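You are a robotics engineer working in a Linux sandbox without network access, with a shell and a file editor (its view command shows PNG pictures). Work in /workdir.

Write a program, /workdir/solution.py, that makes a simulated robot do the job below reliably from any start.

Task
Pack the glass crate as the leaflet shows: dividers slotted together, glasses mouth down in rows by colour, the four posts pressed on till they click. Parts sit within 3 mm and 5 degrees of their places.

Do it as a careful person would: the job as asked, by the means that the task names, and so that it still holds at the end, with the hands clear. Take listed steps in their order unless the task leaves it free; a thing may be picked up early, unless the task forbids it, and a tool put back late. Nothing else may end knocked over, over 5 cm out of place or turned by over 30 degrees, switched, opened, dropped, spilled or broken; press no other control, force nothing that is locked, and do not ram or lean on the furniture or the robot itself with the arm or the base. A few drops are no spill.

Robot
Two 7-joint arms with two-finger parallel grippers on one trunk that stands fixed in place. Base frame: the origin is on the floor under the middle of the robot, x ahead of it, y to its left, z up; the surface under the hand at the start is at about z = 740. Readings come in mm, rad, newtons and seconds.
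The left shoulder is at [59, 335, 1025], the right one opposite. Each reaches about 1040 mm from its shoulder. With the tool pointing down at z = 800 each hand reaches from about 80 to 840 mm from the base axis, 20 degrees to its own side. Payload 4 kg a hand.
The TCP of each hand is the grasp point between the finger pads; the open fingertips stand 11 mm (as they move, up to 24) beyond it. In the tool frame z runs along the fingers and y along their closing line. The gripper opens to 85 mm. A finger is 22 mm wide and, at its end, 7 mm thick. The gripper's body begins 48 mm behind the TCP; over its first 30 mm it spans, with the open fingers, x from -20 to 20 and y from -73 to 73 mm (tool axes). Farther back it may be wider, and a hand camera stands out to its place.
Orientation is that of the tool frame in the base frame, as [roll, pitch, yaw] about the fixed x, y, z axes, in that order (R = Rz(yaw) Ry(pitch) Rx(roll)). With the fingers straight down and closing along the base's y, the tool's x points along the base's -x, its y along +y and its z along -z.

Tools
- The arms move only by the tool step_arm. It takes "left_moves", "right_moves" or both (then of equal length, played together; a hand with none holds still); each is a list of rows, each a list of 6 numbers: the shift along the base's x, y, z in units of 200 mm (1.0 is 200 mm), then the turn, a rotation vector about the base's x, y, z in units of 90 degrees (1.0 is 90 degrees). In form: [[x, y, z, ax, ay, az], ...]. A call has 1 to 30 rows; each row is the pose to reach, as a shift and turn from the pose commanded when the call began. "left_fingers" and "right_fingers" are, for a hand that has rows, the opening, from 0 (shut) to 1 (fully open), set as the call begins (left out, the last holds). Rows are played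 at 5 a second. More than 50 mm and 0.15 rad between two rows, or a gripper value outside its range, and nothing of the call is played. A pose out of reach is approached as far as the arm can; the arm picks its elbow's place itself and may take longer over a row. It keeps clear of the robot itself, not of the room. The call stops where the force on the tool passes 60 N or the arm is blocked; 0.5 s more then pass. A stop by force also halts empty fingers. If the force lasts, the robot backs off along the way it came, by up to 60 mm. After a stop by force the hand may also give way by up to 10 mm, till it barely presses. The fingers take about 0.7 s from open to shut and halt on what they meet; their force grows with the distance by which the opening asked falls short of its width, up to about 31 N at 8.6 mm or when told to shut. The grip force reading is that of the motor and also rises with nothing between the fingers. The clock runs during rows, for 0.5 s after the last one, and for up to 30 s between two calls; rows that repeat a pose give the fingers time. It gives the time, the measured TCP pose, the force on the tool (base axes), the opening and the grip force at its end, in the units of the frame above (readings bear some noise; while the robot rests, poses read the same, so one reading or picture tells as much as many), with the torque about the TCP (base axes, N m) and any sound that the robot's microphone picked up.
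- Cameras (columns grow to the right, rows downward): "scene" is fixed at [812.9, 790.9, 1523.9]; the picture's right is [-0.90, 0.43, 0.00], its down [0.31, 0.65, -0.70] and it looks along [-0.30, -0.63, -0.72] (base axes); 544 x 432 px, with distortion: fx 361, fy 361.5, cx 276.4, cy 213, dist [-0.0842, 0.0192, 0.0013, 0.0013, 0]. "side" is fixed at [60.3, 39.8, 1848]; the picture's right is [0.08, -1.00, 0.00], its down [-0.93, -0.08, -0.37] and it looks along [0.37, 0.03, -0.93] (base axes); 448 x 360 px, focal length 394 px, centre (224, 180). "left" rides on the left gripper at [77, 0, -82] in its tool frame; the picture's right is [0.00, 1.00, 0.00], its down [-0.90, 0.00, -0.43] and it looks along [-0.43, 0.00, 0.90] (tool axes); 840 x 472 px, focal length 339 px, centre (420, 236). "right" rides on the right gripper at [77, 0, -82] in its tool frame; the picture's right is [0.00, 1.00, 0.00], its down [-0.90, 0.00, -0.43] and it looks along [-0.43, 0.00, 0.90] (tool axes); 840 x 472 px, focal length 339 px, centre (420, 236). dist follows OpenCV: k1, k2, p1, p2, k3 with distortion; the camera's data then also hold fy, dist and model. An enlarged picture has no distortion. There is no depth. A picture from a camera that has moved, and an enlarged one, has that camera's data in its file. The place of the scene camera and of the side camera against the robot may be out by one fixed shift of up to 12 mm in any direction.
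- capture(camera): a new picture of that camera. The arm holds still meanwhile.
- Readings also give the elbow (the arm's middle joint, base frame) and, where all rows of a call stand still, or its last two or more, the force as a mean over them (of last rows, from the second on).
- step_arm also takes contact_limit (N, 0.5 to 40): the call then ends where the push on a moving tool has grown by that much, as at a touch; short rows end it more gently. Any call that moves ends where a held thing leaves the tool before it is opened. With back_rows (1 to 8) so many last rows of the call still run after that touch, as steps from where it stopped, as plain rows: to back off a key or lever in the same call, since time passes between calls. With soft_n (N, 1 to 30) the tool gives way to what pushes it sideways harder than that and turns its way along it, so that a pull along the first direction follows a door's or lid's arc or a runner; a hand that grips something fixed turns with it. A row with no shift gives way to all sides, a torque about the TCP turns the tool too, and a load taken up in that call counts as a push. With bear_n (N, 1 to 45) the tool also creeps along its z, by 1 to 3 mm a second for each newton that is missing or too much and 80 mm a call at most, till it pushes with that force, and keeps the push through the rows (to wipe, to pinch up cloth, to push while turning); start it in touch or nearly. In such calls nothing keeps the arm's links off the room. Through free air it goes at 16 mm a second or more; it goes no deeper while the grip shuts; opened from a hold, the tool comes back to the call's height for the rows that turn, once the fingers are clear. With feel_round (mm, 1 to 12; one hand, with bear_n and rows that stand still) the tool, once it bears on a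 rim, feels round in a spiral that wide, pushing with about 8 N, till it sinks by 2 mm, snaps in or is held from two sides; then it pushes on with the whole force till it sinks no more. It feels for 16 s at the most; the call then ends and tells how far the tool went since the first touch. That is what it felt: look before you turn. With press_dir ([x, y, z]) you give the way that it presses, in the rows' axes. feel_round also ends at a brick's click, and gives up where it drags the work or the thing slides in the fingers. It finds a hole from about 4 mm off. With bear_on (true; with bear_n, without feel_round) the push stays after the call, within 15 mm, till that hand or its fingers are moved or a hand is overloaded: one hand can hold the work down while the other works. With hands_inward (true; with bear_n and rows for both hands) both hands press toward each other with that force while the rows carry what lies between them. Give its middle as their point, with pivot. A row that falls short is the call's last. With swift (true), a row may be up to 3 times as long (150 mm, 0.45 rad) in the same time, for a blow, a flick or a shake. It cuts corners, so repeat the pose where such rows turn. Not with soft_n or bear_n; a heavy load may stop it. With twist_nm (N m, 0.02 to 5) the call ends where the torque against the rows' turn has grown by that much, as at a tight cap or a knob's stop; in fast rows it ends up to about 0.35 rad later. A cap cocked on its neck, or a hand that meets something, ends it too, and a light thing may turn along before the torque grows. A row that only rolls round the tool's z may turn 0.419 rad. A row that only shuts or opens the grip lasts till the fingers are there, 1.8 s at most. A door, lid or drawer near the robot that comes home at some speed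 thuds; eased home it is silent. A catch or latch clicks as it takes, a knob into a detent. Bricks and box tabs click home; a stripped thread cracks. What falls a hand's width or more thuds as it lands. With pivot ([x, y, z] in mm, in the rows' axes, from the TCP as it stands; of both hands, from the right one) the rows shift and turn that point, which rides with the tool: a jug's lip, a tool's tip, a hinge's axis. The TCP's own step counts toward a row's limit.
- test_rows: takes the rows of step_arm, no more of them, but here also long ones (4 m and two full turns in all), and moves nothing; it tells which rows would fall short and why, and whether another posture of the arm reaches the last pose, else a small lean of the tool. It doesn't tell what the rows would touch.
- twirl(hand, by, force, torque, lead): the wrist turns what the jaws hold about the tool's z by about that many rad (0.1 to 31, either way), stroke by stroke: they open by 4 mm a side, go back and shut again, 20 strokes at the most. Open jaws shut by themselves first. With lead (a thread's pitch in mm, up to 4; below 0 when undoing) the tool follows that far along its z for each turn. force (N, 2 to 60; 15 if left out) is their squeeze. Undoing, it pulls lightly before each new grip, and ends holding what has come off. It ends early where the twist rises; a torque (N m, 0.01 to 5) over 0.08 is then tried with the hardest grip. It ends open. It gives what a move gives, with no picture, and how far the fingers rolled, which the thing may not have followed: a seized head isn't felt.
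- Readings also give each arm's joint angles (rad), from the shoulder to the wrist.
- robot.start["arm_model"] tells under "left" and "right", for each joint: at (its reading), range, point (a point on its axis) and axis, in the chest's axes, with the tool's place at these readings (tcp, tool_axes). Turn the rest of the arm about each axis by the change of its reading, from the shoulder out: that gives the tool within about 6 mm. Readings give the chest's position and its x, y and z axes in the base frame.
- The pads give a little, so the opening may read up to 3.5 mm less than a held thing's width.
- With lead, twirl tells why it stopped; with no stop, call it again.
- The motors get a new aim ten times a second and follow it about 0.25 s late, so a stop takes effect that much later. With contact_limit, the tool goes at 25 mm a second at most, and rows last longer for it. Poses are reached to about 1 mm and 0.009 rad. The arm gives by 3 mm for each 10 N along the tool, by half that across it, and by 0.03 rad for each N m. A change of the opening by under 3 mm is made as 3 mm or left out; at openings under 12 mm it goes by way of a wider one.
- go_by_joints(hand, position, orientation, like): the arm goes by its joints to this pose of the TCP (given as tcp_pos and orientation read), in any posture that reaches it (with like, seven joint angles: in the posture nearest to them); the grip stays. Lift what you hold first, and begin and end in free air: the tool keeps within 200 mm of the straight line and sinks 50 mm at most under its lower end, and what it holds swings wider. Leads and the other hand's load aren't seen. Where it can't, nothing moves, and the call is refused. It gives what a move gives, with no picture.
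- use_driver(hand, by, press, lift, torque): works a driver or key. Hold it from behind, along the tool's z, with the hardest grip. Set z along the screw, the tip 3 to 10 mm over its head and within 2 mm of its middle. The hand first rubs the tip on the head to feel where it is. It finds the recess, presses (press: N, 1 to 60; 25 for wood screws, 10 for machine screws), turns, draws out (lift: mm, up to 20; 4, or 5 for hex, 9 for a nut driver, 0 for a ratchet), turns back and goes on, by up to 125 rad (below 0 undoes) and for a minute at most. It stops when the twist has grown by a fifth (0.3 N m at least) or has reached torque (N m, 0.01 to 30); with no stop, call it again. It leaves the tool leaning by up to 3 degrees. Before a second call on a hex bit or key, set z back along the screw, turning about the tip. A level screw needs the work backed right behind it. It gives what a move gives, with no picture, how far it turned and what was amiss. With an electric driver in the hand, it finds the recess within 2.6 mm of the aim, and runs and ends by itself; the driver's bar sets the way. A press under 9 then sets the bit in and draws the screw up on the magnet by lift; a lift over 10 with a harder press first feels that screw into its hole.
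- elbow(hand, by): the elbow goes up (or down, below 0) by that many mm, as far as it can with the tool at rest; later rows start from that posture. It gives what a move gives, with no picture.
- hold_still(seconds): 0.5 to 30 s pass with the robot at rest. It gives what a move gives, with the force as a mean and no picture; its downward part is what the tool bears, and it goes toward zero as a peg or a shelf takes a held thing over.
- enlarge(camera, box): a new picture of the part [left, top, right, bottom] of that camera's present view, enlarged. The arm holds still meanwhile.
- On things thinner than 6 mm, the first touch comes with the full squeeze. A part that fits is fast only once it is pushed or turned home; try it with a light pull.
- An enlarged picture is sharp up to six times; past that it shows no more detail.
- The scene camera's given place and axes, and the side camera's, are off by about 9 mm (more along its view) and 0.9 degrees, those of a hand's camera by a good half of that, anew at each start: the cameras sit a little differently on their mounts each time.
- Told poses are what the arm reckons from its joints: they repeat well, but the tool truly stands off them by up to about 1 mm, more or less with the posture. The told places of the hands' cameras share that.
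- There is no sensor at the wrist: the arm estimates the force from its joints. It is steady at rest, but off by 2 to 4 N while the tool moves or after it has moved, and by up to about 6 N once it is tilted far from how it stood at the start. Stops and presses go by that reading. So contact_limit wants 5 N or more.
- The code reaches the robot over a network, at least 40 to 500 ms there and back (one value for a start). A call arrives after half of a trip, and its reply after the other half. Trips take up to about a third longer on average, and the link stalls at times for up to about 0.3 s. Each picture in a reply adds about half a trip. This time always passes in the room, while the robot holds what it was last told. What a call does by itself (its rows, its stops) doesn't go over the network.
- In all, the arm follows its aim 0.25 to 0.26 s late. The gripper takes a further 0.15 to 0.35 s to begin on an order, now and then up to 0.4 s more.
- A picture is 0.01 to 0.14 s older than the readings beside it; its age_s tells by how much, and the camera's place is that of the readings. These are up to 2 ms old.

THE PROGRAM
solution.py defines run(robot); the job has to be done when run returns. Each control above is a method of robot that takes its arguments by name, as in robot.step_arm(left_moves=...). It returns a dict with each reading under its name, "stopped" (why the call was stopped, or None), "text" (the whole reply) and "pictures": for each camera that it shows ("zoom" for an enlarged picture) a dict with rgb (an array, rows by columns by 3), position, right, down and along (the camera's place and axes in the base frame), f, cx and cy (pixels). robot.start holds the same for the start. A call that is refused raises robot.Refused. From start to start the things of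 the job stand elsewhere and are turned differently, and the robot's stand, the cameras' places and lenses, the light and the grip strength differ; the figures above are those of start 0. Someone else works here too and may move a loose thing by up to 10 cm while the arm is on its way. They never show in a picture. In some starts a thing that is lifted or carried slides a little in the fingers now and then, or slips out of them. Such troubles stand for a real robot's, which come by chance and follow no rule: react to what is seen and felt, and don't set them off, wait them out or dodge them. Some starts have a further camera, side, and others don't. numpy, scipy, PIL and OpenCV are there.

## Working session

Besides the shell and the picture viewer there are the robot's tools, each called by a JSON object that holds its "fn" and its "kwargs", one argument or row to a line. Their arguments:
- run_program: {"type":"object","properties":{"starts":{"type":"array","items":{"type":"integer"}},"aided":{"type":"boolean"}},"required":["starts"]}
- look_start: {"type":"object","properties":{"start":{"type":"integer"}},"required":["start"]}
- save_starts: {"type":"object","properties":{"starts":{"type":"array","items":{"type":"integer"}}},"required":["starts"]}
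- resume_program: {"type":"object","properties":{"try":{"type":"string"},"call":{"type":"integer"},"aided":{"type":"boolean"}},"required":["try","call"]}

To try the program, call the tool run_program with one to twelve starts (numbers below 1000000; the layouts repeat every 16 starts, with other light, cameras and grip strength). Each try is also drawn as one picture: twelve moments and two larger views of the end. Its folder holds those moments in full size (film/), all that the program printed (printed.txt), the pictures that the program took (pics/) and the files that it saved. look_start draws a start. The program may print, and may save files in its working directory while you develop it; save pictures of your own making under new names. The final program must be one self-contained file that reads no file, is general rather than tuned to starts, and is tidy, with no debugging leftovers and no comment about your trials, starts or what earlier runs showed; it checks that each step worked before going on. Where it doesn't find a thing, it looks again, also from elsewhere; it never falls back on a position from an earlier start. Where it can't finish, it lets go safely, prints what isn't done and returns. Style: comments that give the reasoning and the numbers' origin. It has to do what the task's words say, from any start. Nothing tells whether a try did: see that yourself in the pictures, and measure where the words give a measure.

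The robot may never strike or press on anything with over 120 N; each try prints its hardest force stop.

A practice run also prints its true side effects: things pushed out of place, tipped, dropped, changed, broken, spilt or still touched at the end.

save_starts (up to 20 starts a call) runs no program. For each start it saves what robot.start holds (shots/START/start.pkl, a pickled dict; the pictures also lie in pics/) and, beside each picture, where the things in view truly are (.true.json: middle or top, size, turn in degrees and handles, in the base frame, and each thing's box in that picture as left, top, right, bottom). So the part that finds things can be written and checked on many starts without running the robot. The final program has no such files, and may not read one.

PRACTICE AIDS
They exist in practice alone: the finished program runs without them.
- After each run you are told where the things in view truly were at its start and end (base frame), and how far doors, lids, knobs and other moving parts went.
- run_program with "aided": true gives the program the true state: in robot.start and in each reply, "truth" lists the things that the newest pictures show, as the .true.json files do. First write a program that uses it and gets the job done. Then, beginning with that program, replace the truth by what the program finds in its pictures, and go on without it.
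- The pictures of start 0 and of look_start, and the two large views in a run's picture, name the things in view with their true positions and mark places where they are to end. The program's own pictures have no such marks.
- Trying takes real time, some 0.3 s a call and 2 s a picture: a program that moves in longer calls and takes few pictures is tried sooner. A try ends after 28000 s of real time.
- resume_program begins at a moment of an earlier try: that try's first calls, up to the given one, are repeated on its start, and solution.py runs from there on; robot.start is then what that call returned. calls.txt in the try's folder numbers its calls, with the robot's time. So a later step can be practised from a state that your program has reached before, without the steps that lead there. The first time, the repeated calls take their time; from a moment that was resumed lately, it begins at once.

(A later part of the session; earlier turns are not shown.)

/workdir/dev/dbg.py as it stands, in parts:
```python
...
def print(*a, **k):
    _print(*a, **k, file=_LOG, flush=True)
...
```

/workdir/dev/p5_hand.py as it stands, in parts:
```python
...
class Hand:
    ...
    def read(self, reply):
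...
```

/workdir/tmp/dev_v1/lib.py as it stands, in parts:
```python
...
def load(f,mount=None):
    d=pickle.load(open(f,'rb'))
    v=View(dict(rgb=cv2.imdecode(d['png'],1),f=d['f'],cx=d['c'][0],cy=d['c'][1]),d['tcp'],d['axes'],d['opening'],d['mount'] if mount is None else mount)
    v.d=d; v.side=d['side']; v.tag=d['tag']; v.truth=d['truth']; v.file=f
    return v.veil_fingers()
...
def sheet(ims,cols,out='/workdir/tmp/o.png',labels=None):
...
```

```bash
cd /workdir && cat dev/p6*.py
```

```text
# ---------------------------------------------------------------------------
# Grasps, and seeing parts from close by
# ---------------------------------------------------------------------------
OPEN_TO_LEAVE = {"divider": 12.0, "glass": 7.0, "post": 8.0}        # more than the part's width


class Grasp:
    """Where on a part the middle of the fingertips goes, how the tool stands, how wide the part
    is there, and how much wider the fingers come in."""

    def __init__(self, part, point, yaw, tilt, width, play):
        self.part, self.point, self.yaw, self.tilt = part, point, yaw, tilt
        self.width, self.play = width, play
        self.axes = tool_axes(yaw, tilt)
        self.tcp = part.at(point) - fingertip(width) * self.axes[:, 2]
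        self.held = part.within(self.tcp, self.axes)

    def on(self, part):
        """The same grasp on the part as it has been seen anew."""
        turn = Rotation.from_matrix(part.axes @ self.part.axes.T).as_rotvec(degrees=True)[2]
        return Grasp(part, self.point, self.yaw + turn, self.tilt, self.width, self.play)


def packing_grasps(part):
    """The grasps from which a part can go straight into the crate."""
    width, yaws = WIDTH[part.kind], range(0, 360, 15)
    if part.kind == "divider":
        # 14 mm off its middle, so that the camera is right over one end.
        return [Grasp(part, (-14 * way, 0, DIVIDER_HEIGHT - 15), bearing(way * part.axes[:, 0]), 0.0, width, 20)
                for way in (1, -1)]
    if part.kind == "glass":
        # The fingertips stay 6 mm over the dividers.
        return [Grasp(part, 42 * UP, yaw, tilt, width, play)
                for yaw in yaws for tilt in (0, -10, -20, -30) for play in (18, 10)]
    if part.lean < 45:
        return [Grasp(part, 14 * UP, yaw, tilt, width, 10) for yaw in yaws for tilt in (0, -15, -30, -45)]
    # A lying post stands up when the tool swings by 90 degrees. At over 40 the camera
    # would come too near the table. The part's x points down.
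    return [Grasp(part, (1, 0, along), bearing(-part.axes[:, 2]), tilt, width, 10)
            for along in (13, 17) for tilt in (40, 35)]


def shifting_grasps(post):
    """Grasps that only serve to lay a post elsewhere: by its sides, or by its ends where
    something lies close beside it."""
    pin = bearing(post.axes[:, 2])
    sides = [Grasp(post, (depth, 0, along), pin + way, tilt, WIDTH["post"], 10) for way in (0, 180)
             for along in (8, 16, 24) for tilt, depth in ((0, 4), (0, 2.5), (-20, 2), (-40, 1), (-55, 0), (20, 2), (35, 1))]
    ends = [Grasp(post, (depth, aside, POST_HEIGHT / 2), pin + way, tilt, POST_HEIGHT, 10) for way in (90, 270)
            for aside in (0, -6, 6) for tilt, depth in ((0, 6), (0, 3.5), (-20, 4), (-35, 2), (20, 4), (30, 3))]
    return sides + ends


def upright_tilt(held):
    """The tool's tilt at which a held part's z points up."""
    z = held.axes[:, 2]
    return float(np.degrees(np.arctan2(-z[0], -z[2])))


def pose_for(held, origin, yaw, tilt=None):
    """The hand's (TCP, yaw, tilt) that puts a held part's origin there, upright if no tilt is given."""
    tilt = upright_tilt(held) if tilt is None else tilt
    return origin - tool_axes(yaw, tilt) @ held.origin, yaw, tilt


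def seen_closely(view, part):
    """A part that rests within some mm of where it is thought to be, as this picture shows it."""
    if part.kind == "divider":
        part = part.sought(view, grid((10, 1.0), (6, 0.6), (0, 1)), [(0, 0, a) for a in np.arange(-4, 4.1, 0.5)], part.axes)
        return part.fitted([view], (2, 1, 0.5, 0.01, 0.01, 1), part.axes, reaches=(3, 2, 2))
    if part.kind == "glass":
        starts = (part.moved(np.r_[part.origin[:2], foot]).sought(view, grid((9, 1.0), (9, 1.0), (0, 1)), [(0, 0, 0)])
                  for foot in (TABLE, TRAY))
        return max((start.fitted([view], (2, 2, 0.3, 0.01, 0.01, 0.01), reaches=(3, 2, 2)) for start in starts),
                   key=lambda fit: fit.share)
    turns = np.arange(-16, 17, 4) if part.lean > 45 else [0]
    part = part.sought(view, grid((7, 1.0), (7, 1.0), (0, 1)), [(0, 0, a) for a in turns], channel="hue")
    return part.fitted([view], (2, 2, 0.5, 0.01, 0.01, 4 if part.lean > 45 else 0.01))


def seen_in_hand(view, held, slides):
    """The held part as the picture shows it. The pads fix its y, and its turn about x and z.
    It may have slid along any of these directions (tool frame), so each is tried in steps;
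    nothing but a clearly better fit is taken for a slide."""
    def fit(shift, turn=0.0):
        start = held.nudged(np.r_[shift, 0, turn, 0], np.eye(3)).out_of(view.tcp, view.axes)
        seen = start.fitted([view], (1.5, 0.5, 1.5, 0.3, 1.5, 0.3), view.axes, reaches=(5, 3, 2, 2))
        return seen.share - 0.012 * np.linalg.norm(shift) - 0.01 * abs(turn), seen

    fits = [fit(np.zeros(3))] + [fit(far * way * [1, 0, 1]) for way in slides for far in (2.5, 5, 7.5, 10)]
    if max(merit for merit, _ in fits) < 0.5:
        fits += [fit(shift, turn) for shift in grid((6, 3), (0, 1), (6, 3)) for turn in (-12, -6, 0, 6, 12)]
    seen = max(fits, key=lambda f: f[0])[1]
    held = seen.within(view.tcp, view.axes)
    held.share = seen.share
    return held


def seen_in_place(view, part):
    """A part that has just been packed, as the picture shows it."""
    if part.kind == "divider":          # the guides fix all but its height and pitch
        starts = [part.nudged(np.array([0, 0, up, 0, 0, 0.0]), part.axes) for up in (0, 4, 8)]
        spread = (1, 0.3, 3, 0.3, 2, 0.2)
    else:
        starts = [part.moved(part.origin + shift) for shift in grid((2, 2), (2, 2), (0, 1))]
        spread = (2, 2, 0.5, 0.5, 0.5, 0.01)
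    return max((start.fitted([view], spread, part.axes, reaches=(4, 3, 2)) for start in starts), key=lambda fit: fit.share)


# ---------------------------------------------------------------------------
# The job
# ---------------------------------------------------------------------------
def leaflet():
    """Each part at its place in the crate's frame, in the leaflet's order: the white dividers
    (slots up) square to the labelled wall, the black ones across them, green glasses in the
    row farthest from the label, then orange, then blue, and a post on each corner."""
    guides, cells = (-GUIDE_AT, GUIDE_AT), (-CELL_PITCH, 0.0, CELL_PITCH)
    return ([Part("divider", "white", (x, 0, FLOOR), turn_z(90)) for x in guides]
            + [Part("divider", "black", (0, y, FLOOR), np.eye(3)) for y in guides]
            + [Part("glass", colour, (x, y, FLOOR), np.eye(3))
               for colour, y in zip(("green", "orange", "blue"), cells[::-1]) for x in cells]
            + [Part("post", "red", corner, np.eye(3)) for corner in box_corners(*[(-BOSS_AT, BOSS_AT)] * 2, [BOSS_TOP])])


PARKED = {"left": (460.0, 420.0, 950.0), "right": (480.0, -350.0, 950.0)}
# Each hand's half of the table as (middle, half width), and the camera's (place, yaw, tilt)
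# for pictures that show all of it from at least two sides.
AREA = {"left": ((450.0, 350.0), 330.0), "right": ((570.0, -230.0), 380.0)}
SURVEYS = {
    "left": [((500, 130, 1080), 110, -5), ((580, 340, 1080), 180, 5), ((500, 560, 1080), 250, -5)],
    "right": [((520, -20, 1100), 255, -5), ((740, -250, 1120), 180, -20), ((560, -280, 1100), 180, 0),
              ((520, -420, 1100), 105, -5)]}
# Over its place a part is first held high enough to clear all that is in the crate, then just
# over what it has to enter.
LOOK_HEIGHT = {"divider": 74.0, "glass": 72.0, "post": 32.0}
ENTRY_HEIGHT = {"divider": 45.0, "glass": 45.0, "post": 16.0}
LEAST_SHARE = {"divider": 0.6, "glass": 0.45, "post": 0.5}      # of its edges, for a part to count as seen
TRIES = 5


class Job:
    def __init__(self, robot):
        self.robot = robot
        self.left, self.right = Hand(robot, "left"), Hand(robot, "right")
        self.crate = self.tray = None
        self.holders = np.zeros((0, 3))
        self.places = leaflet()
        self.packed = []        # of the places
        self.loose = []         # parts still to pack, as last seen
        self.failed = []        # (TCP, yaw, tilt) that didn't work
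        self.taken = None       # the last grasp

    def other(self, hand):
        return self.left if hand is self.right else self.right

    def make_way(self, hand):
        """Gets this hand's arm into a good posture and the other one out of its way."""
        self.park(self.other(hand))
        if hand.wound_up and not hand.held:
            print('unwinding', hand.side, hand.joints)  #D
            hand.unwind()

    def park(self, hand):
        hand.rise()
        if apart(hand.tcp, PARKED[hand.side]) > 60:
            hand.go(PARKED[hand.side], 180, 0)

    # ----- the crate -----
    def in_place(self, part, crate=None):
        crate = self.crate if crate is None else crate
        return part.out_of(in_crate(crate, (0, 0, 0)), turn_z(crate[2]))

    def prepare(self):
        """Sets both hand cameras right, and finds the crate and its label."""
        views = []
        for hand in (self.left, self.right):
            view = View(self.robot.start["pictures"][hand.side], hand.tcp, hand.axes, hand.opening, hand.mount)
            hand.unwind()
            again = hand.look()
            hand.mount, share = mount_by_fingers([view, again])
            print(hand.side, 'mount', hand.mount, round(share, 2), hand.joints)  #D
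            view.remount(hand.mount)
            views.append(view.veil_fingers())
        self.crate = self.find_crate(self.right, (500.0, 20.0), 260.0, views)
        redness = {}
        for hand, sides in ((self.right, ((90, 200), (180, 70), (225, 70))), (self.left, ((270, 200), (0, 200), (135, 70)))):
            self.make_way(hand)
            views = [hand.look_at(in_crate(self.crate, (0, 0, 0)), 230, self.crate[2] + side, back) for side, back in sides]
            hand.mount, self.crate, share = mount_by_crate(views, hand.mount, self.crate)
            print(hand.side, 'mount', hand.mount, self.crate, round(share, 2))  #D
            if share < 0.6:
                raise Setback("the crate's edges don't fit its pictures")
            for view in views:
                view.remount(hand.mount)
                self.read_label(view, redness)
        # A label measures 35 and more, a bare wall 1.
        for turn in sorted((0, 90, 180, 270), key=lambda turn: turn in redness):
            if max(redness.values(), default=0) < 12:
                hand = self.left if turn == 180 else self.right
                self.make_way(hand)
                self.read_label(hand.look_at(in_crate(self.crate, (0, 0, 0)), 190, self.crate[2] + turn + 90, 190), redness)
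        print('labels', redness)  #D
        if max(redness.values(), default=0) < 12:
            raise Setback("the crate's label wasn't found")
        self.crate[2] += max(redness, key=redness.get)

    def read_label(self, view, redness):
        for turn in (0, 90, 180, 270):
            seen = label_redness(view, self.crate + [0, 0, turn, 0])
            if seen is not None:
                redness[turn] = max(seen, redness.get(turn, 0))

    def find_crate(self, hand, centre, span, views=()):
        """Searches these pictures, and then new ones from several sides."""
        def more_views():
            for yaw in (180, 120, 240):
                self.make_way(hand)
                yield self.without_held(hand, hand.look_at((*centre, TABLE), 330, yaw, 110))

        for view in itertools.chain(views, more_views()):
            crate, share = fit_crate(view, search_crate(view, centre, span, TABLE))
            print('find_crate', crate, round(share, 2))  #D
            if share > 0.65:
                return crate
        raise Setback("the crate wasn't found")

    def without_held(self, hand, view):
        if hand.held:
            view.veil(hand.held.out_of(hand.tcp, hand.axes).skin())
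        return view

    def crate_in(self, hand, view):
        """The crate as this picture shows it. If it has been moved it is found anew; it is
        taken to have turned by less than 45 degrees, which keeps its label's side."""
        crate, share = fit_crate(view, self.crate)
        print('   crate', crate - self.crate, round(share, 2))  #D
        if share < 0.62:
            crate = self.find_crate(hand, self.crate[:2], 140.0)
            self.crate = np.r_[crate[:2], self.crate[2] + wrapped(crate[2] - self.crate[2], 90), self.crate[3]]
            raise Setback("the crate wasn't where it had been")
        self.crate = np.r_[crate[:3], self.crate[3]]
        return crate

    # ----- finding parts -----
    def survey(self, hand, kind):
        """Finds all loose parts of a kind on this hand's half of the table."""
        self.make_way(hand)
        views = [hand.look_from(*pose) for pose in SURVEYS[hand.side]]
        for view in views:
            view.veil(in_crate(self.crate, box_corners((-116, 116), (-116, 116), (0, 50))))
            for place in self.packed:
                view.veil(self.in_place(place).skin())
        if hand is self.left:
            self.tray = Tray(views, *AREA["left"])
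        if kind == "glass":
            found = find_glasses(views, *AREA[hand.side])
        elif kind == "post":
            found = find_posts(views, *AREA[hand.side], self.tray.floor_at)
        else:
            yaws = bearing(self.tray.axes[:, 1]) + np.arange(-4.0, 4.1)
            found = find_dividers(views, self.tray.origin, 190, yaws, self.tray.floor_at)
            if not len(self.holders) and found:         # two clips, 8 mm high, keep each one upright
                self.holders = np.concatenate([d.at(box_corners((-76, -66, 66, 76), (-5, 5), [8])) for d in found])
        print('found', kind, *['%s %s %.2f/%.2f%s' % (p.colour, p.middle.round(), p.score, p.share, ' lying %.0f' % bearing(p.axes[:, 2]) if p.lean > 45 else '') for p in found], sep=' | ')  #D
        self.loose = [part for part in self.loose if part.kind != kind] + found

    def candidates(self, hand, place):
        for again in range(3):
            parts = [part for part in self.loose if part.name == place.name]
            if parts:
                return parts
            if again < 2:
                self.survey(hand, place.kind)
        raise Setback(f"no {place.name} was found")

    # ----- choosing how -----
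    def obstacles(self, but=None):
        rim = [placed(line((-106, y, z), (106, y, z), 36), turn_z(a), 0.0)[:, 0] for a in (0, 90, 180, 270)
               for y, z in ((WALL_INNER, WALL_TOP), (WALL_OUTER, WALL_TOP), (WALL_OUTER, 20))]
        pegs = box_corners((-BOSS_AT, BOSS_AT), (-BOSS_AT, BOSS_AT), [PEG_TOP])
        parts = [self.in_place(place) for place in self.packed] + [part for part in self.loose if part is not but]
        return np.concatenate([in_crate(self.crate, np.concatenate(rim + [pegs])), self.tray.skin(), self.holders]
                              + [part.skin() for part in parts])

    def pose_cost(self, hand, pose, openings, obstacles):
        """0 for a pose that is easy and has room all round; from about 3 on it is likely to fail."""
        tcp, yaw, tilt = pose
        strain = max(hand.strain(tcp, yaw, tilt), hand.strain(np.r_[tcp[:2], TRAVEL_HEIGHT], yaw, tilt))
        room = min(hand_clearance(tcp, tool_axes(yaw, tilt), opening, obstacles) for opening in openings)
        failures = sum(1 + 2 * (abs(wrapped(yaw - other_yaw)) < 25 and abs(tilt - other_tilt) < 12)
                       for other, other_yaw, other_tilt in self.failed if np.linalg.norm(tcp - other) < 30)
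        return (6 * strain ** 2 + max(0.0, 8 - room) ** 2 / 25 + 6 * max(0.0, 0.5 - room) + failures
                + abs(wrapped(yaw - hand.middle_yaw(tcp))) / 300)

    def cheapest_grasp(self, hand, grasps, extra=lambda grasp: 0.0):
        """The best of these grasps, all of one part, and its cost."""
        part = grasps[0].part
        near = self.obstacles(but=part)
        near = near[np.linalg.norm(near - part.middle, axis=1) < 380]
        costs = [self.pose_cost(hand, (g.tcp, g.yaw, g.tilt), (g.width, g.width + g.play), near) + extra(g)
                 + abs(g.tilt) / 40 * (part.lean < 45) + 2 / g.play + 4 * max(0.0, 0.55 - part.share) for g in grasps]
        return grasps[int(np.argmin(costs))], min(costs)

    def cheapest_yaw(self, hand, held, place):
        """The best yaw at which to pack a held part, and its cost."""
        target = self.in_place(place)
        near = self.obstacles()
        near = near[np.linalg.norm(near - target.origin, axis=1) < 380]
        step = 180.0 if held.kind == "divider" else 15.0
        yaws = bearing(target.axes[:, 0]) + np.arange(0.0, 360.0, step)
        opening = WIDTH[held.kind] + OPEN_TO_LEAVE[held.kind]
        costs = [self.pose_cost(hand, pose_for(held, target.origin, yaw), [opening], near) for yaw in yaws]
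        return yaws[int(np.argmin(costs))], min(costs)

    def choose(self, hand, place):
        """The grasp that is easiest both to take and to pack from, and whether it is one that
        only shifts a post to a better spot, which counts 1.5 for the detour."""
        packing = {}

        def packing_cost(grasp):
            if grasp.tilt not in packing.setdefault(grasp.part.lean > 45, {}):
                packing[grasp.part.lean > 45][grasp.tilt] = self.cheapest_yaw(hand, grasp.held, place)[1]
            return packing[grasp.part.lean > 45][grasp.tilt]

        options = []
        for part in self.candidates(hand, place):
            options.append((*self.cheapest_grasp(hand, packing_grasps(part), packing_cost), False))
            if part.kind == "post" and part.lean > 45:
                detour = 1.5 + min(packing[True].values())
                options.append((*self.cheapest_grasp(hand, shifting_grasps(part),
                                                     lambda g: detour + abs(g.tilt) / 80 + g.width / 60), True))
        grasp, cost, shifting = min(options, key=lambda option: option[1])
        print('chose', grasp.part.name, grasp.part.middle.round(), 'yaw %.0f tilt %.0f w %.0f+%.0f cost %.2f' % (grasp.yaw, grasp.tilt, grasp.width, grasp.play, cost), 'SHIFT' * shifting, 't', hand.reply['time_s'])  #D
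        return grasp, shifting

    # ----- taking and putting down -----
    def take(self, hand, grasp):
        """Looks at the part again from just above, since it may have been moved, and takes it."""
        part, above = grasp.part, 50.0 * UP
        self.failed.append((grasp.tcp, grasp.yaw, grasp.tilt))      # until it has worked
        hand.travel(grasp.tcp + above, grasp.yaw, grasp.tilt, grasp.width + grasp.play)
        seen = seen_closely(hand.look(), part)
        print('   refind', seen.origin - part.origin, round(seen.share, 2))  #D
        if seen.share < LEAST_SHARE[part.kind]:
            raise Setback(f"the {part.name} isn't where it was")
        grasp = grasp.on(seen)
        hand.pose_at(grasp.tcp + above, grasp.yaw, grasp.tilt)
        if hand.feel(grasp.tcp - hand.tcp, step=5.0):
            raise Setback(f"the fingers met something on their way to the {part.name}")
        hand.grip(0)
        print('   gripped', hand.opening, hand.reply[hand.side + '_grip_force'], hand.tcp - grasp.tcp, hand.force)  #D
        if abs(hand.opening - grasp.width) > min(4.0, grasp.width / 2):
            hand.grip(grasp.width + grasp.play)
            raise Setback(f"the fingers didn't close on the {part.name}")
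        self.failed.pop()
        self.loose.remove(part)
        self.taken = grasp
        hand.held = seen.within(hand.tcp, hand.axes)
        hand.held.origin[1] = grasp.held.origin[1]     # the fingers centre it
        hand.rise(hand.tcp[2] + 20, step=10)
        hand.rise()

    def put_down(self, hand, pose):
        """Lowers the held part till it rests, outside the crate, and lets go."""
        tcp, yaw, tilt = pose
        hand.travel(tcp + 50 * UP, yaw, tilt)
        hand.pose_at(tcp + 50 * UP, yaw, tilt)
        hand.feel(-38 * UP, step=5.0) or hand.feel(-14 * UP, 6.0, 1.5)
        print('   laid', hand.tcp - tcp, hand.force)  #D
        part = hand.let_go(hand.opening + 10)
        part.share = 1.0
        self.loose.append(part)

    def shift_post(self, hand, grasp):
        """Lays a post on a free spot of the tray, turned so that it is easy to take from there."""
        self.take(hand, grasp)
        obstacles, options = self.obstacles(), []
        for x, yaw in itertools.product((-60, -20, 20, 60), range(0, 360, 30)):
            axes = tool_axes(yaw, grasp.tilt)
            tcp = self.tray.origin + self.tray.axes @ (x, 0, POST_RADIUS) - axes @ hand.held.middle
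            laid = hand.held.out_of(tcp, axes)
            crowding = max(0.0, 45 - np.linalg.norm(obstacles - laid.middle, axis=1).min()) / 4
            options.append((self.pose_cost(hand, (tcp, yaw, grasp.tilt), [grasp.width + 10], obstacles) + crowding
                            + self.cheapest_grasp(hand, packing_grasps(laid)[:1])[1], (tcp, yaw, grasp.tilt)))
        self.put_down(hand, min(options, key=lambda option: option[0])[1])

    # ----- packing -----
    def aim(self, hand, place, yaw):
        """Carries the held part over its place. From a picture of both it works out the hand's
        pose with the part in its place."""
        kind = place.kind
        tcp, yaw, tilt = pose_for(hand.held, self.in_place(place).origin, yaw)
        # A divider is drawn back so that the far wall shows, a post so that its peg does.
        aside = {"divider": -35.0, "glass": 0.0, "post": 14.0 if tilt > -25 else -22.0}[kind]
        hand.travel(tcp + LOOK_HEIGHT[kind] * UP + aside * heading(yaw), yaw, tilt)
        view = hand.look()
        downs = [-hand.axes[2]] + [-self.taken.axes[2]] * (self.taken.part.lean > 45)
        held = seen_in_hand(view, hand.held, downs)
        print('   held', held.middle - hand.held.middle, 'tilt %.1f' % (upright_tilt(held) - upright_tilt(hand.held)), round(held.share, 2), 'w', hand.opening)  #D
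        if held.share > 0.4:
            hand.held = held
        target = self.in_place(place, self.crate_in(hand, self.without_held(hand, view)))
        if kind == "divider":
            yaw += wrapped(bearing(target.axes[:, 0]) - bearing(tool_axes(yaw, tilt) @ hand.held.axes[:, 0]), 180)
        if kind == "post":
            peg, share = fit_peg(view, np.r_[self.crate[:3], target.origin[2] - BOSS_TOP], place.origin)
            print('   peg', peg - target.origin, round(share, 2))  #D
            target = target.moved(peg)
        return pose_for(hand.held, np.r_[target.origin[:2], self.in_place(place).origin[2]], yaw)

    def press_on(self, hand, seat):
        """Presses a held post down till it clicks, which takes about 15 N; from 28 N on it slides
        in the fingers. The peg's top is 10 mm over its seat."""
        clicks = hand.clicks
        hand.feel((seat - hand.tcp[2] - 2) * UP, step=1.5)
        print('   touched', hand.tcp[2] - seat, hand.force)  #D
        if hand.tcp[2] - seat > 6 and hand.clicks == clicks:
            hand.feel_round(4, 20)
            print('   felt round', hand.tcp[2] - seat, hand.force, hand.reply['text'][-300:].replace('\n', ' / '))  #D
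        for push in (20, 27):
            if hand.clicks == clicks:
                hand.feel(-14 * UP, push, 1.0)
                print('   pressed', hand.tcp[2] - seat, hand.force)  #D
        return hand.clicks > clicks

    def insert(self, hand, place):
        """Lowers the held part into its place and lets go. Caught on a wall or a divider it stops
        18 mm or more too high; a little less is a slide in the fingers."""
        for _ in range(3):
            yaw, cost = self.cheapest_yaw(hand, hand.held, place)
            print('   place yaw %.0f cost %.2f' % (yaw, cost))  #D
            try:
                tcp, yaw, tilt = self.aim(hand, place, yaw)
                hand.pose_at(tcp + LOOK_HEIGHT[place.kind] * UP, yaw, tilt)
                if not hand.feel((ENTRY_HEIGHT[place.kind] - LOOK_HEIGHT[place.kind]) * UP, step=5.0):
                    hand.pose_at(tcp + ENTRY_HEIGHT[place.kind] * UP, yaw, tilt)
                    print('   aimed', hand.tcp - tcp)  #D
                    if place.kind == "post":
                        done = self.press_on(hand, tcp[2])
                    else:
                        hand.feel((tcp[2] - hand.tcp[2] - 2) * UP)
                        done = hand.tcp[2] - tcp[2] < 12
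                    print('   lowered', hand.tcp - tcp, hand.force, done)  #D
                    if done:
                        return hand.let_go(hand.opening + OPEN_TO_LEAVE[place.kind])
                print(f"The {place.name} didn't go in.")
            except Dropped:
                raise
            except Setback as setback:
                print(f"Setback: {setback}.")
                if "arm" in str(setback):
                    self.failed.append(pose_for(hand.held, self.in_place(place).origin, yaw))
            hand.rise(hand.tcp[2] + 45, step=10)
        raise Setback(f"the {place.name} wouldn't go in")

    def check(self, hand, place):
        """Looks whether the part sits in its place. A divider's height shows only from the side."""
        hand.rise()
        if place.kind == "divider":
            middle = in_crate(self.crate, -2.5 * place.origin * [1, 1, 0])
            hand.go(np.r_[middle[:2], TRAVEL_HEIGHT + 20], hand.yaw, 0, rest=2)
        view = hand.look()
        target = self.in_place(place, self.crate_in(hand, view))
        seen = seen_in_place(view, target)
        off = np.linalg.norm(seen.middle - target.middle)
        askew = np.degrees(np.arccos(np.clip(seen.axes[:, 2] @ target.axes[:, 2], -1, 1)))
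        print('   check', (seen.middle - target.middle) @ target.axes, '%.1f deg' % askew, round(seen.share, 2))  #D
        return seen.share > 0.35 and off < 4 and askew < 4

    def pack(self, hand, place):
        self.make_way(hand)
        grasp, shifting = self.choose(hand, place)
        if shifting:
            self.shift_post(hand, grasp)
            grasp, _ = self.cheapest_grasp(hand, packing_grasps(self.loose[-1]))
        self.take(hand, grasp)
        self.insert(hand, place)
        if not self.check(hand, place):
            print('CHECK FAILED')  #D
        self.packed.append(place)

    def withdraw(self, hand):
        """Puts back what the hand still holds, and lifts it clear."""
        if hand.held:
            self.put_down(hand, (self.taken.tcp, self.taken.yaw, self.taken.tilt))
        hand.rise(hand.tcp[2] + 30, step=10)
        hand.rise()

    def do(self):
        self.prepare()
        self.survey(self.left, "divider")
        for place in self.places:
            hand = self.right if place.kind == "glass" else self.left
            for tries in range(TRIES):
                try:
                    self.pack(hand, place)
                    break
                except Setback as setback:
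                    print(f"Setback: {setback}.")
                    hand.look()  #D
                    self.withdraw(hand)
                    self.loose = [part for part in self.loose if part.kind != place.kind]
            else:
                raise Setback(f"the {place.name} couldn't be packed in {TRIES} tries")
        self.left.look_at(in_crate(self.crate, (0, 0, 0)), 260, 135)  #D


def run(robot):
    job = Job(robot)
    try:
        job.do()
    except Setback as setback:
        print("Not finished:", setback)
    for hand in (job.left, job.right):
        job.park(hand)
```

```bash
cd /workdir && sed -n 105,240p runs/011_start19/log.txt | cut -c1-200
```

```text
   aimed [-0.43  0.23 44.64]
   lowered [0.47 1.03 1.14] [0.2 0.8 5.6] True
   crate [ 0.02  0.35  0.05 -0.03] 0.89
   check [ 0.12 -0.25  0.69] 0.2 deg 0.8
chose blue glass [ 658. -347.  781.] yaw 180 tilt 0 w 46+18 cost 0.84  t 464.0
   refind [ 1.83  0.64 -0.01] 0.75
   gripped 47.2 33.6 [ 0.17 -0.15  0.1 ] [ 0.1 -0.8  0.1]
   place yaw 225 cost 0.70
   held [4.48 0.82 5.62] tilt -1.0 0.57 w 42.5
   crate [-0.72 -0.3  -0.08 -0.19] 0.79
   aimed [ 0.24 -0.44 45.46]
   lowered [-0.26  0.96 14.66] [-0.5  0.8  0.9] False
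The blue glass didn't go in.
   place yaw 225 cost 0.00
   held [-3.52 -0.83 11.81] tilt -2.6 0.7 w 42.5
   crate [ 0.06 -0.02  0.03 -0.17] 0.83
   aimed [-0.16  0.21 45.2 ]
   lowered [1.24 1.01 3.4 ] [0.1 0.9 1.7] True
   crate [ 0.04  0.33  0.08 -0.04] 0.88
   check [ 2.   -1.44  0.67] 0.3 deg 0.88
chose blue glass [ 419. -303.  781.] yaw 180 tilt 0 w 46+18 cost 0.30  t 518.7
   refind [ 0.91 -0.45  0.11] 0.86
   gripped 46.8 33.9 [-0.37 -0.08  0.29] [-1.  -0.3  1. ]
   place yaw 210 cost 0.14
   held [-0.28  0.3  -0.28] tilt -0.9 0.73 w 46.8
   crate [ 0.38 -0.73 -0.13  0.1 ] 0.92
   aimed [-0.76  0.31 44.48]
   lowered [0.44 0.41 0.68] [-1.2 -0.2  6.1] True
   crate [-0.09  0.47  0.07 -0.09] 0.88
   check [ 0.2  -0.36  0.65] 0.3 deg 0.76
chose blue glass [ 529. -293.  781.] yaw 180 tilt 0 w 46+18 cost 0.83  t 554.5
   refind [ 1.37 -0.09 -0.1 ] 0.81
   gripped 46.8 33.7 [0.42 0.2  0.61] [0.  0.7 0.7]
   place yaw 225 cost 0.52
   held [-0.31  0.17 -0.24] tilt -0.7 0.7 w 46.8
   crate [ 0.18 -0.34 -0.01 -0.23] 0.88
   aimed [ 0.15 -0.4  44.8 ]
   lowered [0.75 0.1  0.3 ] [-0.5 -0.2  6.5] True
   crate [ 0.29 -0.02  0.01  0.11] 0.88
   check [0.2  0.37 0.78] 0.4 deg 0.78
found | post | red [410. 446. 759.] 0.80/0.91 lying -160 | red [413. 310. 759.] 0.79/0.82 lying 45 | red [439. 352. 759.] 0.76/0.88 lying 95 | red [437. 294. 759.] 0.74/0.87 lying -172
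chose red post [439. 352. 759.] yaw -85 tilt 40 w 22+10 cost 0.70  t 601.6
   refind [ 0.35 -0.64  0.14] 0.96
   gripped 21.6 33.7 [ 0.31 -0.77  0.55] [-2.1  2.2  5.3]
   place yaw 90 cost 0.20
   held [0.19 0.25 0.26] tilt -0.0 0.63 w 21.6
   crate [-0.95  0.47 -0.01  0.35] 0.72
   peg [-0.   -0.19  0.  ] 0.85
   aimed [-0.31 -0.36 15.77]
   touched 8.865207327165649 [-3.3  2.3  2.7]
      [left 645] the left tool went since the first touch: [-0.2, 1.1, -1.6] / heard: snap / stopped in row 2 (left hand): it sank and bears again, or is held from two sides; the commanded pose is now
   felt round 1.0652073271656946 [-2.1  0.6  1.4]  left tool went since the first touch: [-0.2, 1.1, -1.6] / chest position: [0.2, -0.0, 1024.8] / chest axes: [[1.0, 0.0, -0.0001], [0.0, 1.0, 0.0], [0
   lowered [-0.41  1.24  1.07] [-2.1  0.6  1.4] True
   crate [ 0.52  0.69 -0.14  0.65] 0.67
   check [ 0.75 -0.52 -0.02] 0.4 deg 0.92
chose red post [410. 446. 759.] yaw -160 tilt 0 w 22+10 cost 2.31 SHIFT t 649.2
   refind [ 0.2  -0.49 -0.22] 0.9
   gripped 21.6 34.1 [-0.19 -0.16 -0.06] [-0.4  0.6  0.4]
   laid [-0.19 -0.07 -0.16] [-2.2 -1.1  0.9]
   refind [ 0.1  -0.73 -0.29] 0.98
   gripped 21.6 34.8 [ 0.44  0.08 -0.08] [-2.   2.1  3.8]
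   place yaw 135 cost 0.08
   held [-0.89  0.27  0.01] tilt 0.7 0.67 w 21.6
   crate [-0.46  0.45  0.   -0.61] 0.8
   peg [-0.12 -0.27  0.  ] 0.92
   aimed [-0.14 -0.12 15.88]
   touched 9.177410414769156 [-4.   1.8  3. ]
      [left 719] the left tool went since the first touch: [-0.8, 0.8, -7.5] / heard: snap / stopped in row 2 (left hand): it sank and bears again, or is held from two sides; the commanded pose is now
   felt round 1.677410414769156 [-2.4  0.8  3.2]  left tool went since the first touch: [-0.8, 0.8, -7.5] / chest position: [0.2, -0.0, 1024.8] / chest axes: [[1.0, 0.0, -0.0001], [0.0, 1.0, 0.0], [0.
   lowered [-1.14  0.98  1.68] [-2.4  0.8  3.2] True
   crate [ 0.21  0.72  0.2  -0.38] 0.71
   check [ 0.93 -0.19  0.12] 0.2 deg 1.0
chose red post [413. 310. 759.] yaw 135 tilt 0 w 41+10 cost 2.70 SHIFT t 723.7
   refind [ 0.46 -0.76 -0.09] 0.75
   gripped 40.7 33.9 [ 0.13  0.58 -0.22] [-2.1  0.5  1. ]
   laid [ 0.28 -0.53  0.05] [-2.8  0.6  5.1]
   refind [-0.98 -0.32 -0.3 ] 0.91
   gripped 21.6 33.8 [ 0.31  0.25 -0.08] [-2.9  1.3  3.4]
   place yaw 165 cost 0.12
   held [ 0.51 -0.03 -0.22] tilt -0.9 0.52 w 21.6
   crate [-0.02 -1.81 -0.08  0.55] 0.7
   peg [ 0.45 -0.12  0.  ] 0.8
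   aimed [-0.39  0.67 15.7 ]
   touched 1.5976057711252452 [-4.4  2.2  8.3]
      [left 792] heard: snap
   pressed 0.09760577112524516 [-3.8  1.6  2.3]
   lowered [-0.09  0.07  0.1 ] [-3.8  1.6  2.3] True
   crate [-1.1   0.38 -0.2   0.81] 0.72
   check [0.78 1.68 0.13] 0.1 deg 1.0
chose red post [437. 294. 759.] yaw -172 tilt 0 w 22+10 cost 2.81 SHIFT t 796.4
   refind [ 1.   -2.38 -0.03] 0.43
Setback: the red post isn't where it was.
found | post | red [440. 282. 759.] 0.84/0.89 lying -172
chose red post [440. 282. 759.] yaw -82 tilt -35 w 41+10 cost 3.88 SHIFT t 816.2
   refind [ 0.18 -0.1  -0.04] 0.93
   gripped 40.7 33.4 [ 0.16 -0.27 -0.19] [-1.2 -0.7 -1.5]
   laid [-0.25 -0.22 -0.18] [-4.3  1.1  4.2]
   refind [ 0.59 -0.64 -0.28] 0.98
   gripped 21.6 33.8 [0.65 0.13 0.16] [-2.8  1.9  4.6]
   place yaw 135 cost 0.37
   held [-6.51 -0.3   5.73] tilt 3.0 0.7 w 21.6
   crate [ 2.66  0.88 -0.2   0.14] 0.25
find_crate [516.48   9.82   0.15 740.17] 0.72
Setback: the crate wasn't where it had been.
   place yaw 135 cost 0.03
   held [-0.1   0.02  0.44] tilt 0.3 0.78 w 21.6
   crate [ 0.57 -0.17  0.1   0.15] 0.28
find_crate [516.31   9.87   0.08 740.24] 0.74
Setback: the crate wasn't where it had been.
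   place yaw 135 cost 0.03
   held [ 0.07 -0.04  1.09] tilt 1.4 0.81 w 21.6
   crate [1.08 0.27 0.09 0.16] 0.3
find_crate [516.65   9.55   0.1  740.22] 0.72
Setback: the crate wasn't where it had been.
Setback: the red post wouldn't go in.
   laid [0.55 0.23 1.66] [-3.   1.5  4.7]
found | post | red [594. 332. 759.] 0.70/0.75 lying 90
chose red post [594. 332. 759.] yaw -90 tilt 40 w 22+10 cost 1.19  t 939.1
   refind [ 1.38 -0.08 -0.43] 0.96
   gripped 21.6 33.8 [-0.51  0.04  0.26] [-1.3  0.1  4.7]
   place yaw 135 cost 0.36
   held [-0.91  0.16  1.99] tilt -0.7 0.67 w 21.6
   crate [0.16 0.13 0.35 0.18] 0.29
find_crate [516.82   9.78   0.18 740.26] 0.7
Setback: the crate wasn't where it had been.
   place yaw 210 cost 0.26
   held [-2.05 -0.12  3.09] tilt -1.7 0.74 w 21.6
   crate [ 0.45  0.66 -0.03  0.54] 0.66
   peg [-0.09  0.12  0.  ] 0.94
   aimed [ 0.03  0.23 16.3 ]
   touched 1.301334090512455 [-1.4  0.1  3.3]
      [left 988] heard: snap
   pressed -5.698665909487545 [-3.3  1.8 12. ]
   lowered [ 1.83  0.23 -5.7 ] [-3.3  1.8 12. ] True
   crate [-0.1   0.56  0.16  0.43] 0.69
   check [ 0.66 -0.07 -0.06] 0.1 deg 0.98
```

```bash
cd /workdir && cat runs/011_start16/log.txt | cut -c1-220; ls runs/011_start16
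```

```text
left mount [-0.47 -0.09  1.15 -0.05  0.27 -0.1 ] 0.97 [0.044, 0.194, -0.031, 1.499, 0.003, 1.452, -0.07]
right mount [-1.56  1.67 -6.47 -0.14 -0.07  0.42] 0.99 [0.058, 0.19, -0.012, 1.503, -0.002, 1.449, -0.07]
find_crate [468.61  57.92   1.7  739.53] 0.91
right mount [-1.49  1.84 -6.39 -0.19 -0.18  0.45] [469.69  57.09   1.72 739.85] 0.93
left mount [-0.27  0.27  1.09 -0.08  0.42 -0.36] [468.67  57.45   1.42 739.66] 0.88
labels {0: np.float32(33.688763), 180: np.float32(0.8675499), 270: np.float32(0.106930494)}
found | divider | white [417. 344. 766.] 0.45/0.87 | white [472. 339. 766.] 0.43/0.84 | black [581. 331. 766.] 0.39/0.89 | black [526. 335. 766.] 0.35/0.88
chose white divider [417. 344. 766.] yaw -95 tilt 0 w 4+20 cost 0.54  t 79.8
   refind [-0.12 -0.27 -0.38] 0.99
   gripped 4.0 39.1 [ 0.3   0.44 -0.49] [ 0.2  0.3 -1.1]
   place yaw 91 cost 0.17
   held [ 0.17 -0.15 -0.25] tilt 0.4 0.97 w 4.0
   crate [ 0.66 -0.16  0.   -0.12] 0.83
   aimed [-0.42 -0.24 44.48]
   lowered [ 0.08 -0.34  0.38] [ 0.4 -0.4  1.6] True
   crate [-0.15  0.21  0.05  0.57] 0.86
   check [-0.1   0.07  0.13] 0.4 deg 0.81
chose white divider [472. 339. 766.] yaw -95 tilt 0 w 4+20 cost 0.56  t 123.8
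   refind [-0.22  0.22 -0.38] 0.99
   gripped 4.0 39.8 [ 0.38 -0.14 -0.79] [-1.  -1.6 -0.2]
   place yaw 91 cost 0.18
   held [ 0.2   0.09 -0.1 ] tilt 0.3 0.97 w 4.0
   crate [ 0.36 -0.1  -0.12  0.16] 0.78
   aimed [ 0.01 -0.15 44.31]
   lowered [0.31 0.25 0.61] [-2.8  1.9  4.2] True
   crate [-0.8  -0.33  0.14 -0.02] 0.88
   check [-1.08 -0.02  1.44] 0.5 deg 0.88
chose black divider [526. 335. 766.] yaw -95 tilt 0 w 4+20 cost 0.86  t 173.9
   refind [ 0.65  0.45 -0.41] 1.0
   gripped 4.0 39.9 [0.06 0.04 0.18] [-0.5 -0.5  0.1]
      [left 193] stopped in row 4 (left hand): the held thing left the tool; the commanded pose is now the measured one
Setback: the black divider slipped out of the fingers.
found | divider | black [581. 331. 766.] 0.39/0.87
chose black divider [581. 331. 766.] yaw -94 tilt 0 w 4+20 cost 0.87  t 210.1
   refind [ 0.47  0.01 -0.28] 1.0
   gripped 4.0 39.8 [ 0.02  0.04 -0.24] [-0.5 -0.7 -0.5]
   place yaw 181 cost 0.49
   held [ 0.28 -0.11  2.46] tilt 0.1 1.0 w 4.0
   crate [ 0.63  0.94 -0.09  0.27] 0.82
   aimed [ 0.06  0.01 45.44]
   lowered [-0.24 -0.39 -2.16] [-1.4 -0.4 -0.5] True
   crate [-0.42 -0.37  0.03  0.12] 0.86
   check [0.71 0.13 0.2 ] 0.3 deg 0.86
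found | divider
found | divider
Setback: no black divider was found.
found | divider
found | divider
Setback: no black divider was found.
found | divider
found | divider
Setback: no black divider was found.
found | divider
found | divider
Setback: no black divider was found.
found | divider
found | divider
Setback: no black divider was found.
Not finished: the black divider couldn't be packed in 5 tries
calls.txt
film
film.png
joints.txt
log.txt
pics
printed.txt
solution.py
w000_prepare.pkl
w001_prepare.pkl
w002_prepare.pkl
w003_prepare.pkl
w004_prepare.pkl
w005_prepare.pkl
w006_prepare.pkl
w007_prepare.pkl
w008_survey.pkl
w009_survey.pkl
w010_survey.pkl
w011_take.pkl
w012_aim.pkl
w013_check.pkl
w014_take.pkl
w015_aim.pkl
w016_check.pkl
w017_take.pkl
w018_do.pkl
w019_survey.pkl
w020_survey.pkl
w021_survey.pkl
w022_take.pkl
w023_aim.pkl
w024_check.pkl
w025_survey.pkl
w026_survey.pkl
w027_survey.pkl
w028_survey.pkl
w029_survey.pkl
w030_survey.pkl
w031_do.pkl
w032_survey.pkl
w033_survey.pkl
w034_survey.pkl
w035_survey.pkl
w036_survey.pkl
w037_survey.pkl
w038_do.pkl
w039_survey.pkl
w040_survey.pkl
w041_survey.pkl
w042_survey.pkl
w043_survey.pkl
w044_survey.pkl
w045_do.pkl
w046_survey.pkl
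w047_survey.pkl
w048_survey.pkl
w049_survey.pkl
w050_survey.pkl
w051_survey.pkl
w052_do.pkl
w053_survey.pkl
w054_survey.pkl
w055_survey.pkl
w056_survey.pkl
w057_survey.pkl
w058_survey.pkl
w059_do.pkl
```

```bash
cd /workdir && cat > tmp/a.py <<'E'
exec(open('/workdir/dev/lib.py').read())
R='runs/011_start16/'
vs=[load(R+f) for f in ('w017_take.pkl','w018_do.pkl','w019_survey.pkl','w020_survey.pkl','w021_survey.pkl','w022_take.pkl')]
for v in vs:
    print(v.file, v.d['time'], v.tcp)
    for t in (v.truth or []):
        if 'black' in t['name']: print('   ',t)
sheet([cv2.resize(v.rgb,None,fx=0.75,fy=0.75,interpolation=cv2.INTER_AREA) for v in vs],2)
E
python3 tmp/a.py; awk '$1>186 && $1<197' runs/011_start16/joints.txt | cut -c1-200
```

```text
runs/011_start16/w017_take.pkl 183.2 [527.9 348.6 842.9]
    {'name': 'black divider', 'centre': [583.0, 332.0, 766.0], 'size': [188.0, 4.0, 36.0], 'yaw': -94.0, 'tilt': 0, 'foot_top_z': [748.0, 784.0]}
    {'name': 'black divider', 'centre': [528.0, 336.0, 766.0], 'size': [188.0, 4.0, 36.0], 'yaw': -94.0, 'tilt': 0, 'foot_top_z': [748.0, 784.0]}
runs/011_start16/w018_do.pkl 193.0 [527.4 349.5 899.9]
    {'name': 'black divider', 'centre': [583.0, 332.0, 766.0], 'size': [188.0, 4.0, 36.0], 'yaw': -94.0, 'tilt': 0, 'foot_top_z': [748.0, 784.0]}
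    {'name': 'black divider', 'centre': [495.0, 337.0, 762.0], 'size': [188.0, 4.0, 36.0], 'yaw': -77.0, 'tilt': 90, 'foot_top_z': [760.0, 764.0]}
runs/011_start16/w019_survey.pkl 201.8 [476.1 195.6 993. ]
    {'name': 'black divider', 'centre': [583.0, 332.0, 766.0], 'size': [188.0, 4.0, 36.0], 'yaw': -94.0, 'tilt': 0, 'foot_top_z': [748.0, 784.0]}
    {'name': 'black divider', 'centre': [495.0, 337.0, 762.0], 'size': [188.0, 4.0, 36.0], 'yaw': -77.0, 'tilt': 90, 'foot_top_z': [760.0, 764.0]}
runs/011_start16/w020_survey.pkl 206.0 [ 496.7  339.8 1005.8]
    {'name': 'black divider', 'centre': [583.0, 332.0, 766.0], 'size': [188.0, 4.0, 36.0], 'yaw': -94.0, 'tilt': 0, 'foot_top_z': [748.0, 784.0]}
    {'name': 'black divider', 'centre': [495.0, 337.0, 762.0], 'size': [188.0, 4.0, 36.0], 'yaw': -77.0, 'tilt': 90, 'foot_top_z': [760.0, 764.0]}
runs/011_start16/w021_survey.pkl 210.1 [475.8 494.7 992.4]
    {'name': 'black divider', 'centre': [583.0, 332.0, 766.0], 'size': [188.0, 4.0, 36.0], 'yaw': -94.0, 'tilt': 0, 'foot_top_z': [748.0, 784.0]}
    {'name': 'black divider', 'centre': [495.0, 337.0, 762.0], 'size': [188.0, 4.0, 36.0], 'yaw': -77.0, 'tilt': 90, 'foot_top_z': [760.0, 764.0]}
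runs/011_start16/w022_take.pkl 215.3 [581.7 346.  843.3]
    {'name': 'black divider', 'centre': [583.0, 332.0, 766.0], 'size': [188.0, 4.0, 36.0], 'yaw': -94.0, 'tilt': 0, 'foot_top_z': [748.0, 784.0]}
    {'name': 'black divider', 'centre': [495.0, 337.0, 762.0], 'size': [188.0, 4.0, 36.0], 'yaw': -77.0, 'tilt': 90, 'foot_top_z': [760.0, 764.0]}
188.1 left [528.3 349.5 792.4] yaw 266 [ 0.08  0.7   0.19  1.77 -0.2   0.69 -1.27] [ 332.   315.  1345.9] [-0.5 -0.4  0.1] 23.9
189.9 left [528.3 349.5 792.5] yaw 266 [ 0.08  0.7   0.19  1.77 -0.2   0.69 -1.27] [ 332.   315.  1345.9] [-0.5 -0.5  0.1] 4.0
191.5 left [527.6 349.4 812.3] yaw 266 [ 0.09  0.66  0.2   1.76 -0.19  0.73 -1.28] [ 320.1  313.1 1356.2] [-0.9 -0.7 -0.5] 4.0
193.0 left [527.4 349.5 899.9] yaw 266 [ 0.11  0.52  0.24  1.67 -0.15  0.96 -1.32] [ 271.   311.9 1389. ] [-0.7  0.2  0.6] 0.0
195.2 left [527.3 349.9 930.3] yaw 266 [ 0.12  0.48  0.25  1.62 -0.14  1.05 -1.33] [ 256.9  312.  1396.1] [-1.1  0.1 -0.9] 0.0
```

View /workdir/tmp/o.png

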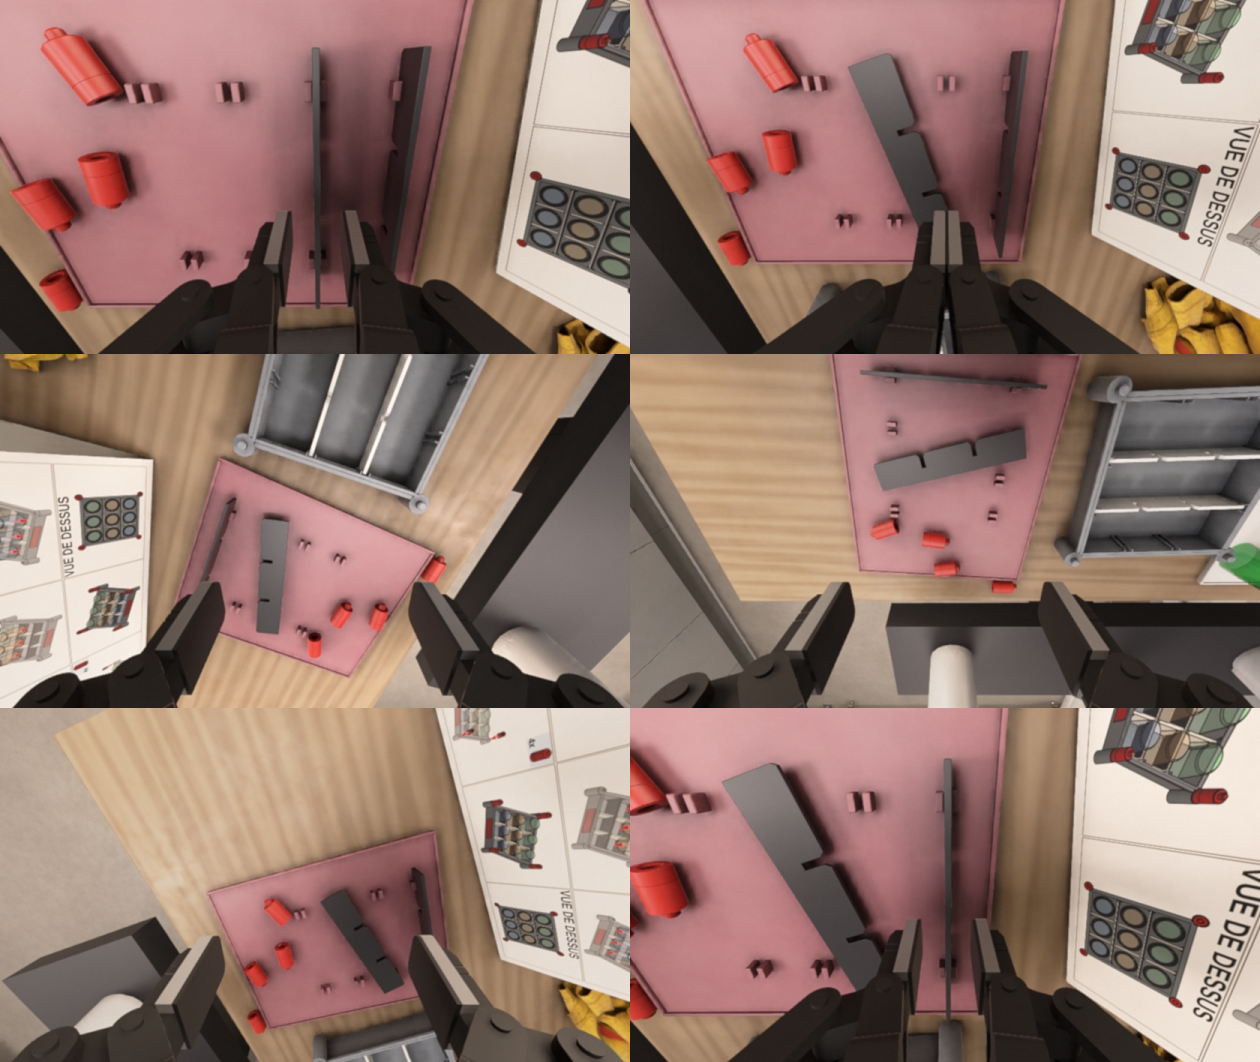

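```bash
cd /workdir && sed -n 172,192p runs/011_start21/log.txt | cut -c1-260; ls runs/011_start19 | grep aim | tail -6; ls runs/011_start21 | grep -n "aim\|check" | tail -8; grep -h "  held" runs/01[01]_*/log.txt | awk '{print}' | python3 -c "
import sys,re
for l in sys.stdin:
    v=[float(x) for x in re.search(r'\[(.*)\]',l).group(1).split()]
    if (v[0]**2+v[2]**2)**.5>1.8: print(l.strip())
"
```

```text
   refind [-0.49 -0.46 -0.44] 1.0
   gripped 21.4 43.2 [-0.39 -0.68  0.03] [ 0.1 -2.1  2.5]
   laid [ 0.16 -0.15 -0.63] [-0.3  0.8  1.8]
   refind [ 0.32  2.3  -0.41] 0.96
   gripped 21.4 43.6 [-0.4  -0.86  0.49] [-0.3 -0.8  0.5]
   place yaw 185 cost 0.20
   held [-0.07  0.1  -0.57] tilt -0.8 0.56 w 21.4
   crate [ 0.31 -0.3   0.02  0.71] 0.81
   peg [0.35 0.13 0.  ] 0.86
   aimed [-0.09  0.04 15.95]
   touched 6.747744748603054 [-1.6  2.2  1.8]
      [left 778] the left tool went since the first touch: [-7.6, 2.0, 0.1]
   felt round 0.7477447486030542 [-13.  -4.  10.] , 1.735, 0.068, 1.04, -0.01] / right_elbow: [208.1, -364.1, 1417.1] / left joints allow a turn about the tool's z of: [5.934, 0.0] / the left tool went since the first touch: [-7.6, 2.0, 0.1] / chest position: 
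      [left 781] heard: snap
   pressed -0.4522552513969913 [-4.1  1.4  3.1]
   lowered [-8.29  1.94 -0.45] [-4.1  1.4  3.1] True
   crate [-2.94 -1.97 -2.41  0.23] 0.66
   check [ 0.13 -0.57  0.  ] 0.1 deg 1.0
unwinding left [1.62, 0.552, 0.056, 2.18, 1.19, 0.958, -2.649]
chose red post [310. 299. 759.] yaw 179 tilt 20 w 22+10 cost 7.28 SHIFT t 793.8
   refind [ 0.07 -0.59 -0.44] 0.94
w067_aim.pkl
w076_aim.pkl
w078_aim.pkl
w080_aim.pkl
w087_aim.pkl
w089_aim.pkl
67:w058_aim.pkl
68:w059_check.pkl
71:w062_aim.pkl
72:w063_check.pkl
75:w066_aim.pkl
76:w067_check.pkl
79:w070_aim.pkl
80:w071_check.pkl
held [ 0.28 -0.11  2.46] tilt 0.1 1.0 w 4.0
held [0.09 0.31 7.68] tilt 0.0 0.92 w 4.0
held [-0.04  0.41  3.14] tilt -0.4 0.88 w 4.0
held [-0.05  0.15  2.99] tilt -0.3 0.83 w 44.6
held [4.48 0.82 5.62] tilt -1.0 0.57 w 42.5
held [-3.52 -0.83 11.81] tilt -2.6 0.7 w 42.5
held [-6.51 -0.3   5.73] tilt 3.0 0.7 w 21.6
held [-0.91  0.16  1.99] tilt -0.7 0.67 w 21.6
held [-2.05 -0.12  3.09] tilt -1.7 0.74 w 21.6
held [-1.11 -0.11  2.52] tilt -0.2 0.74 w 21.8
held [-1.38 -0.04  1.81] tilt 0.2 0.7 w 22.0
held [-1.63 -0.05  1.01] tilt -1.1 0.67 w 21.6
```

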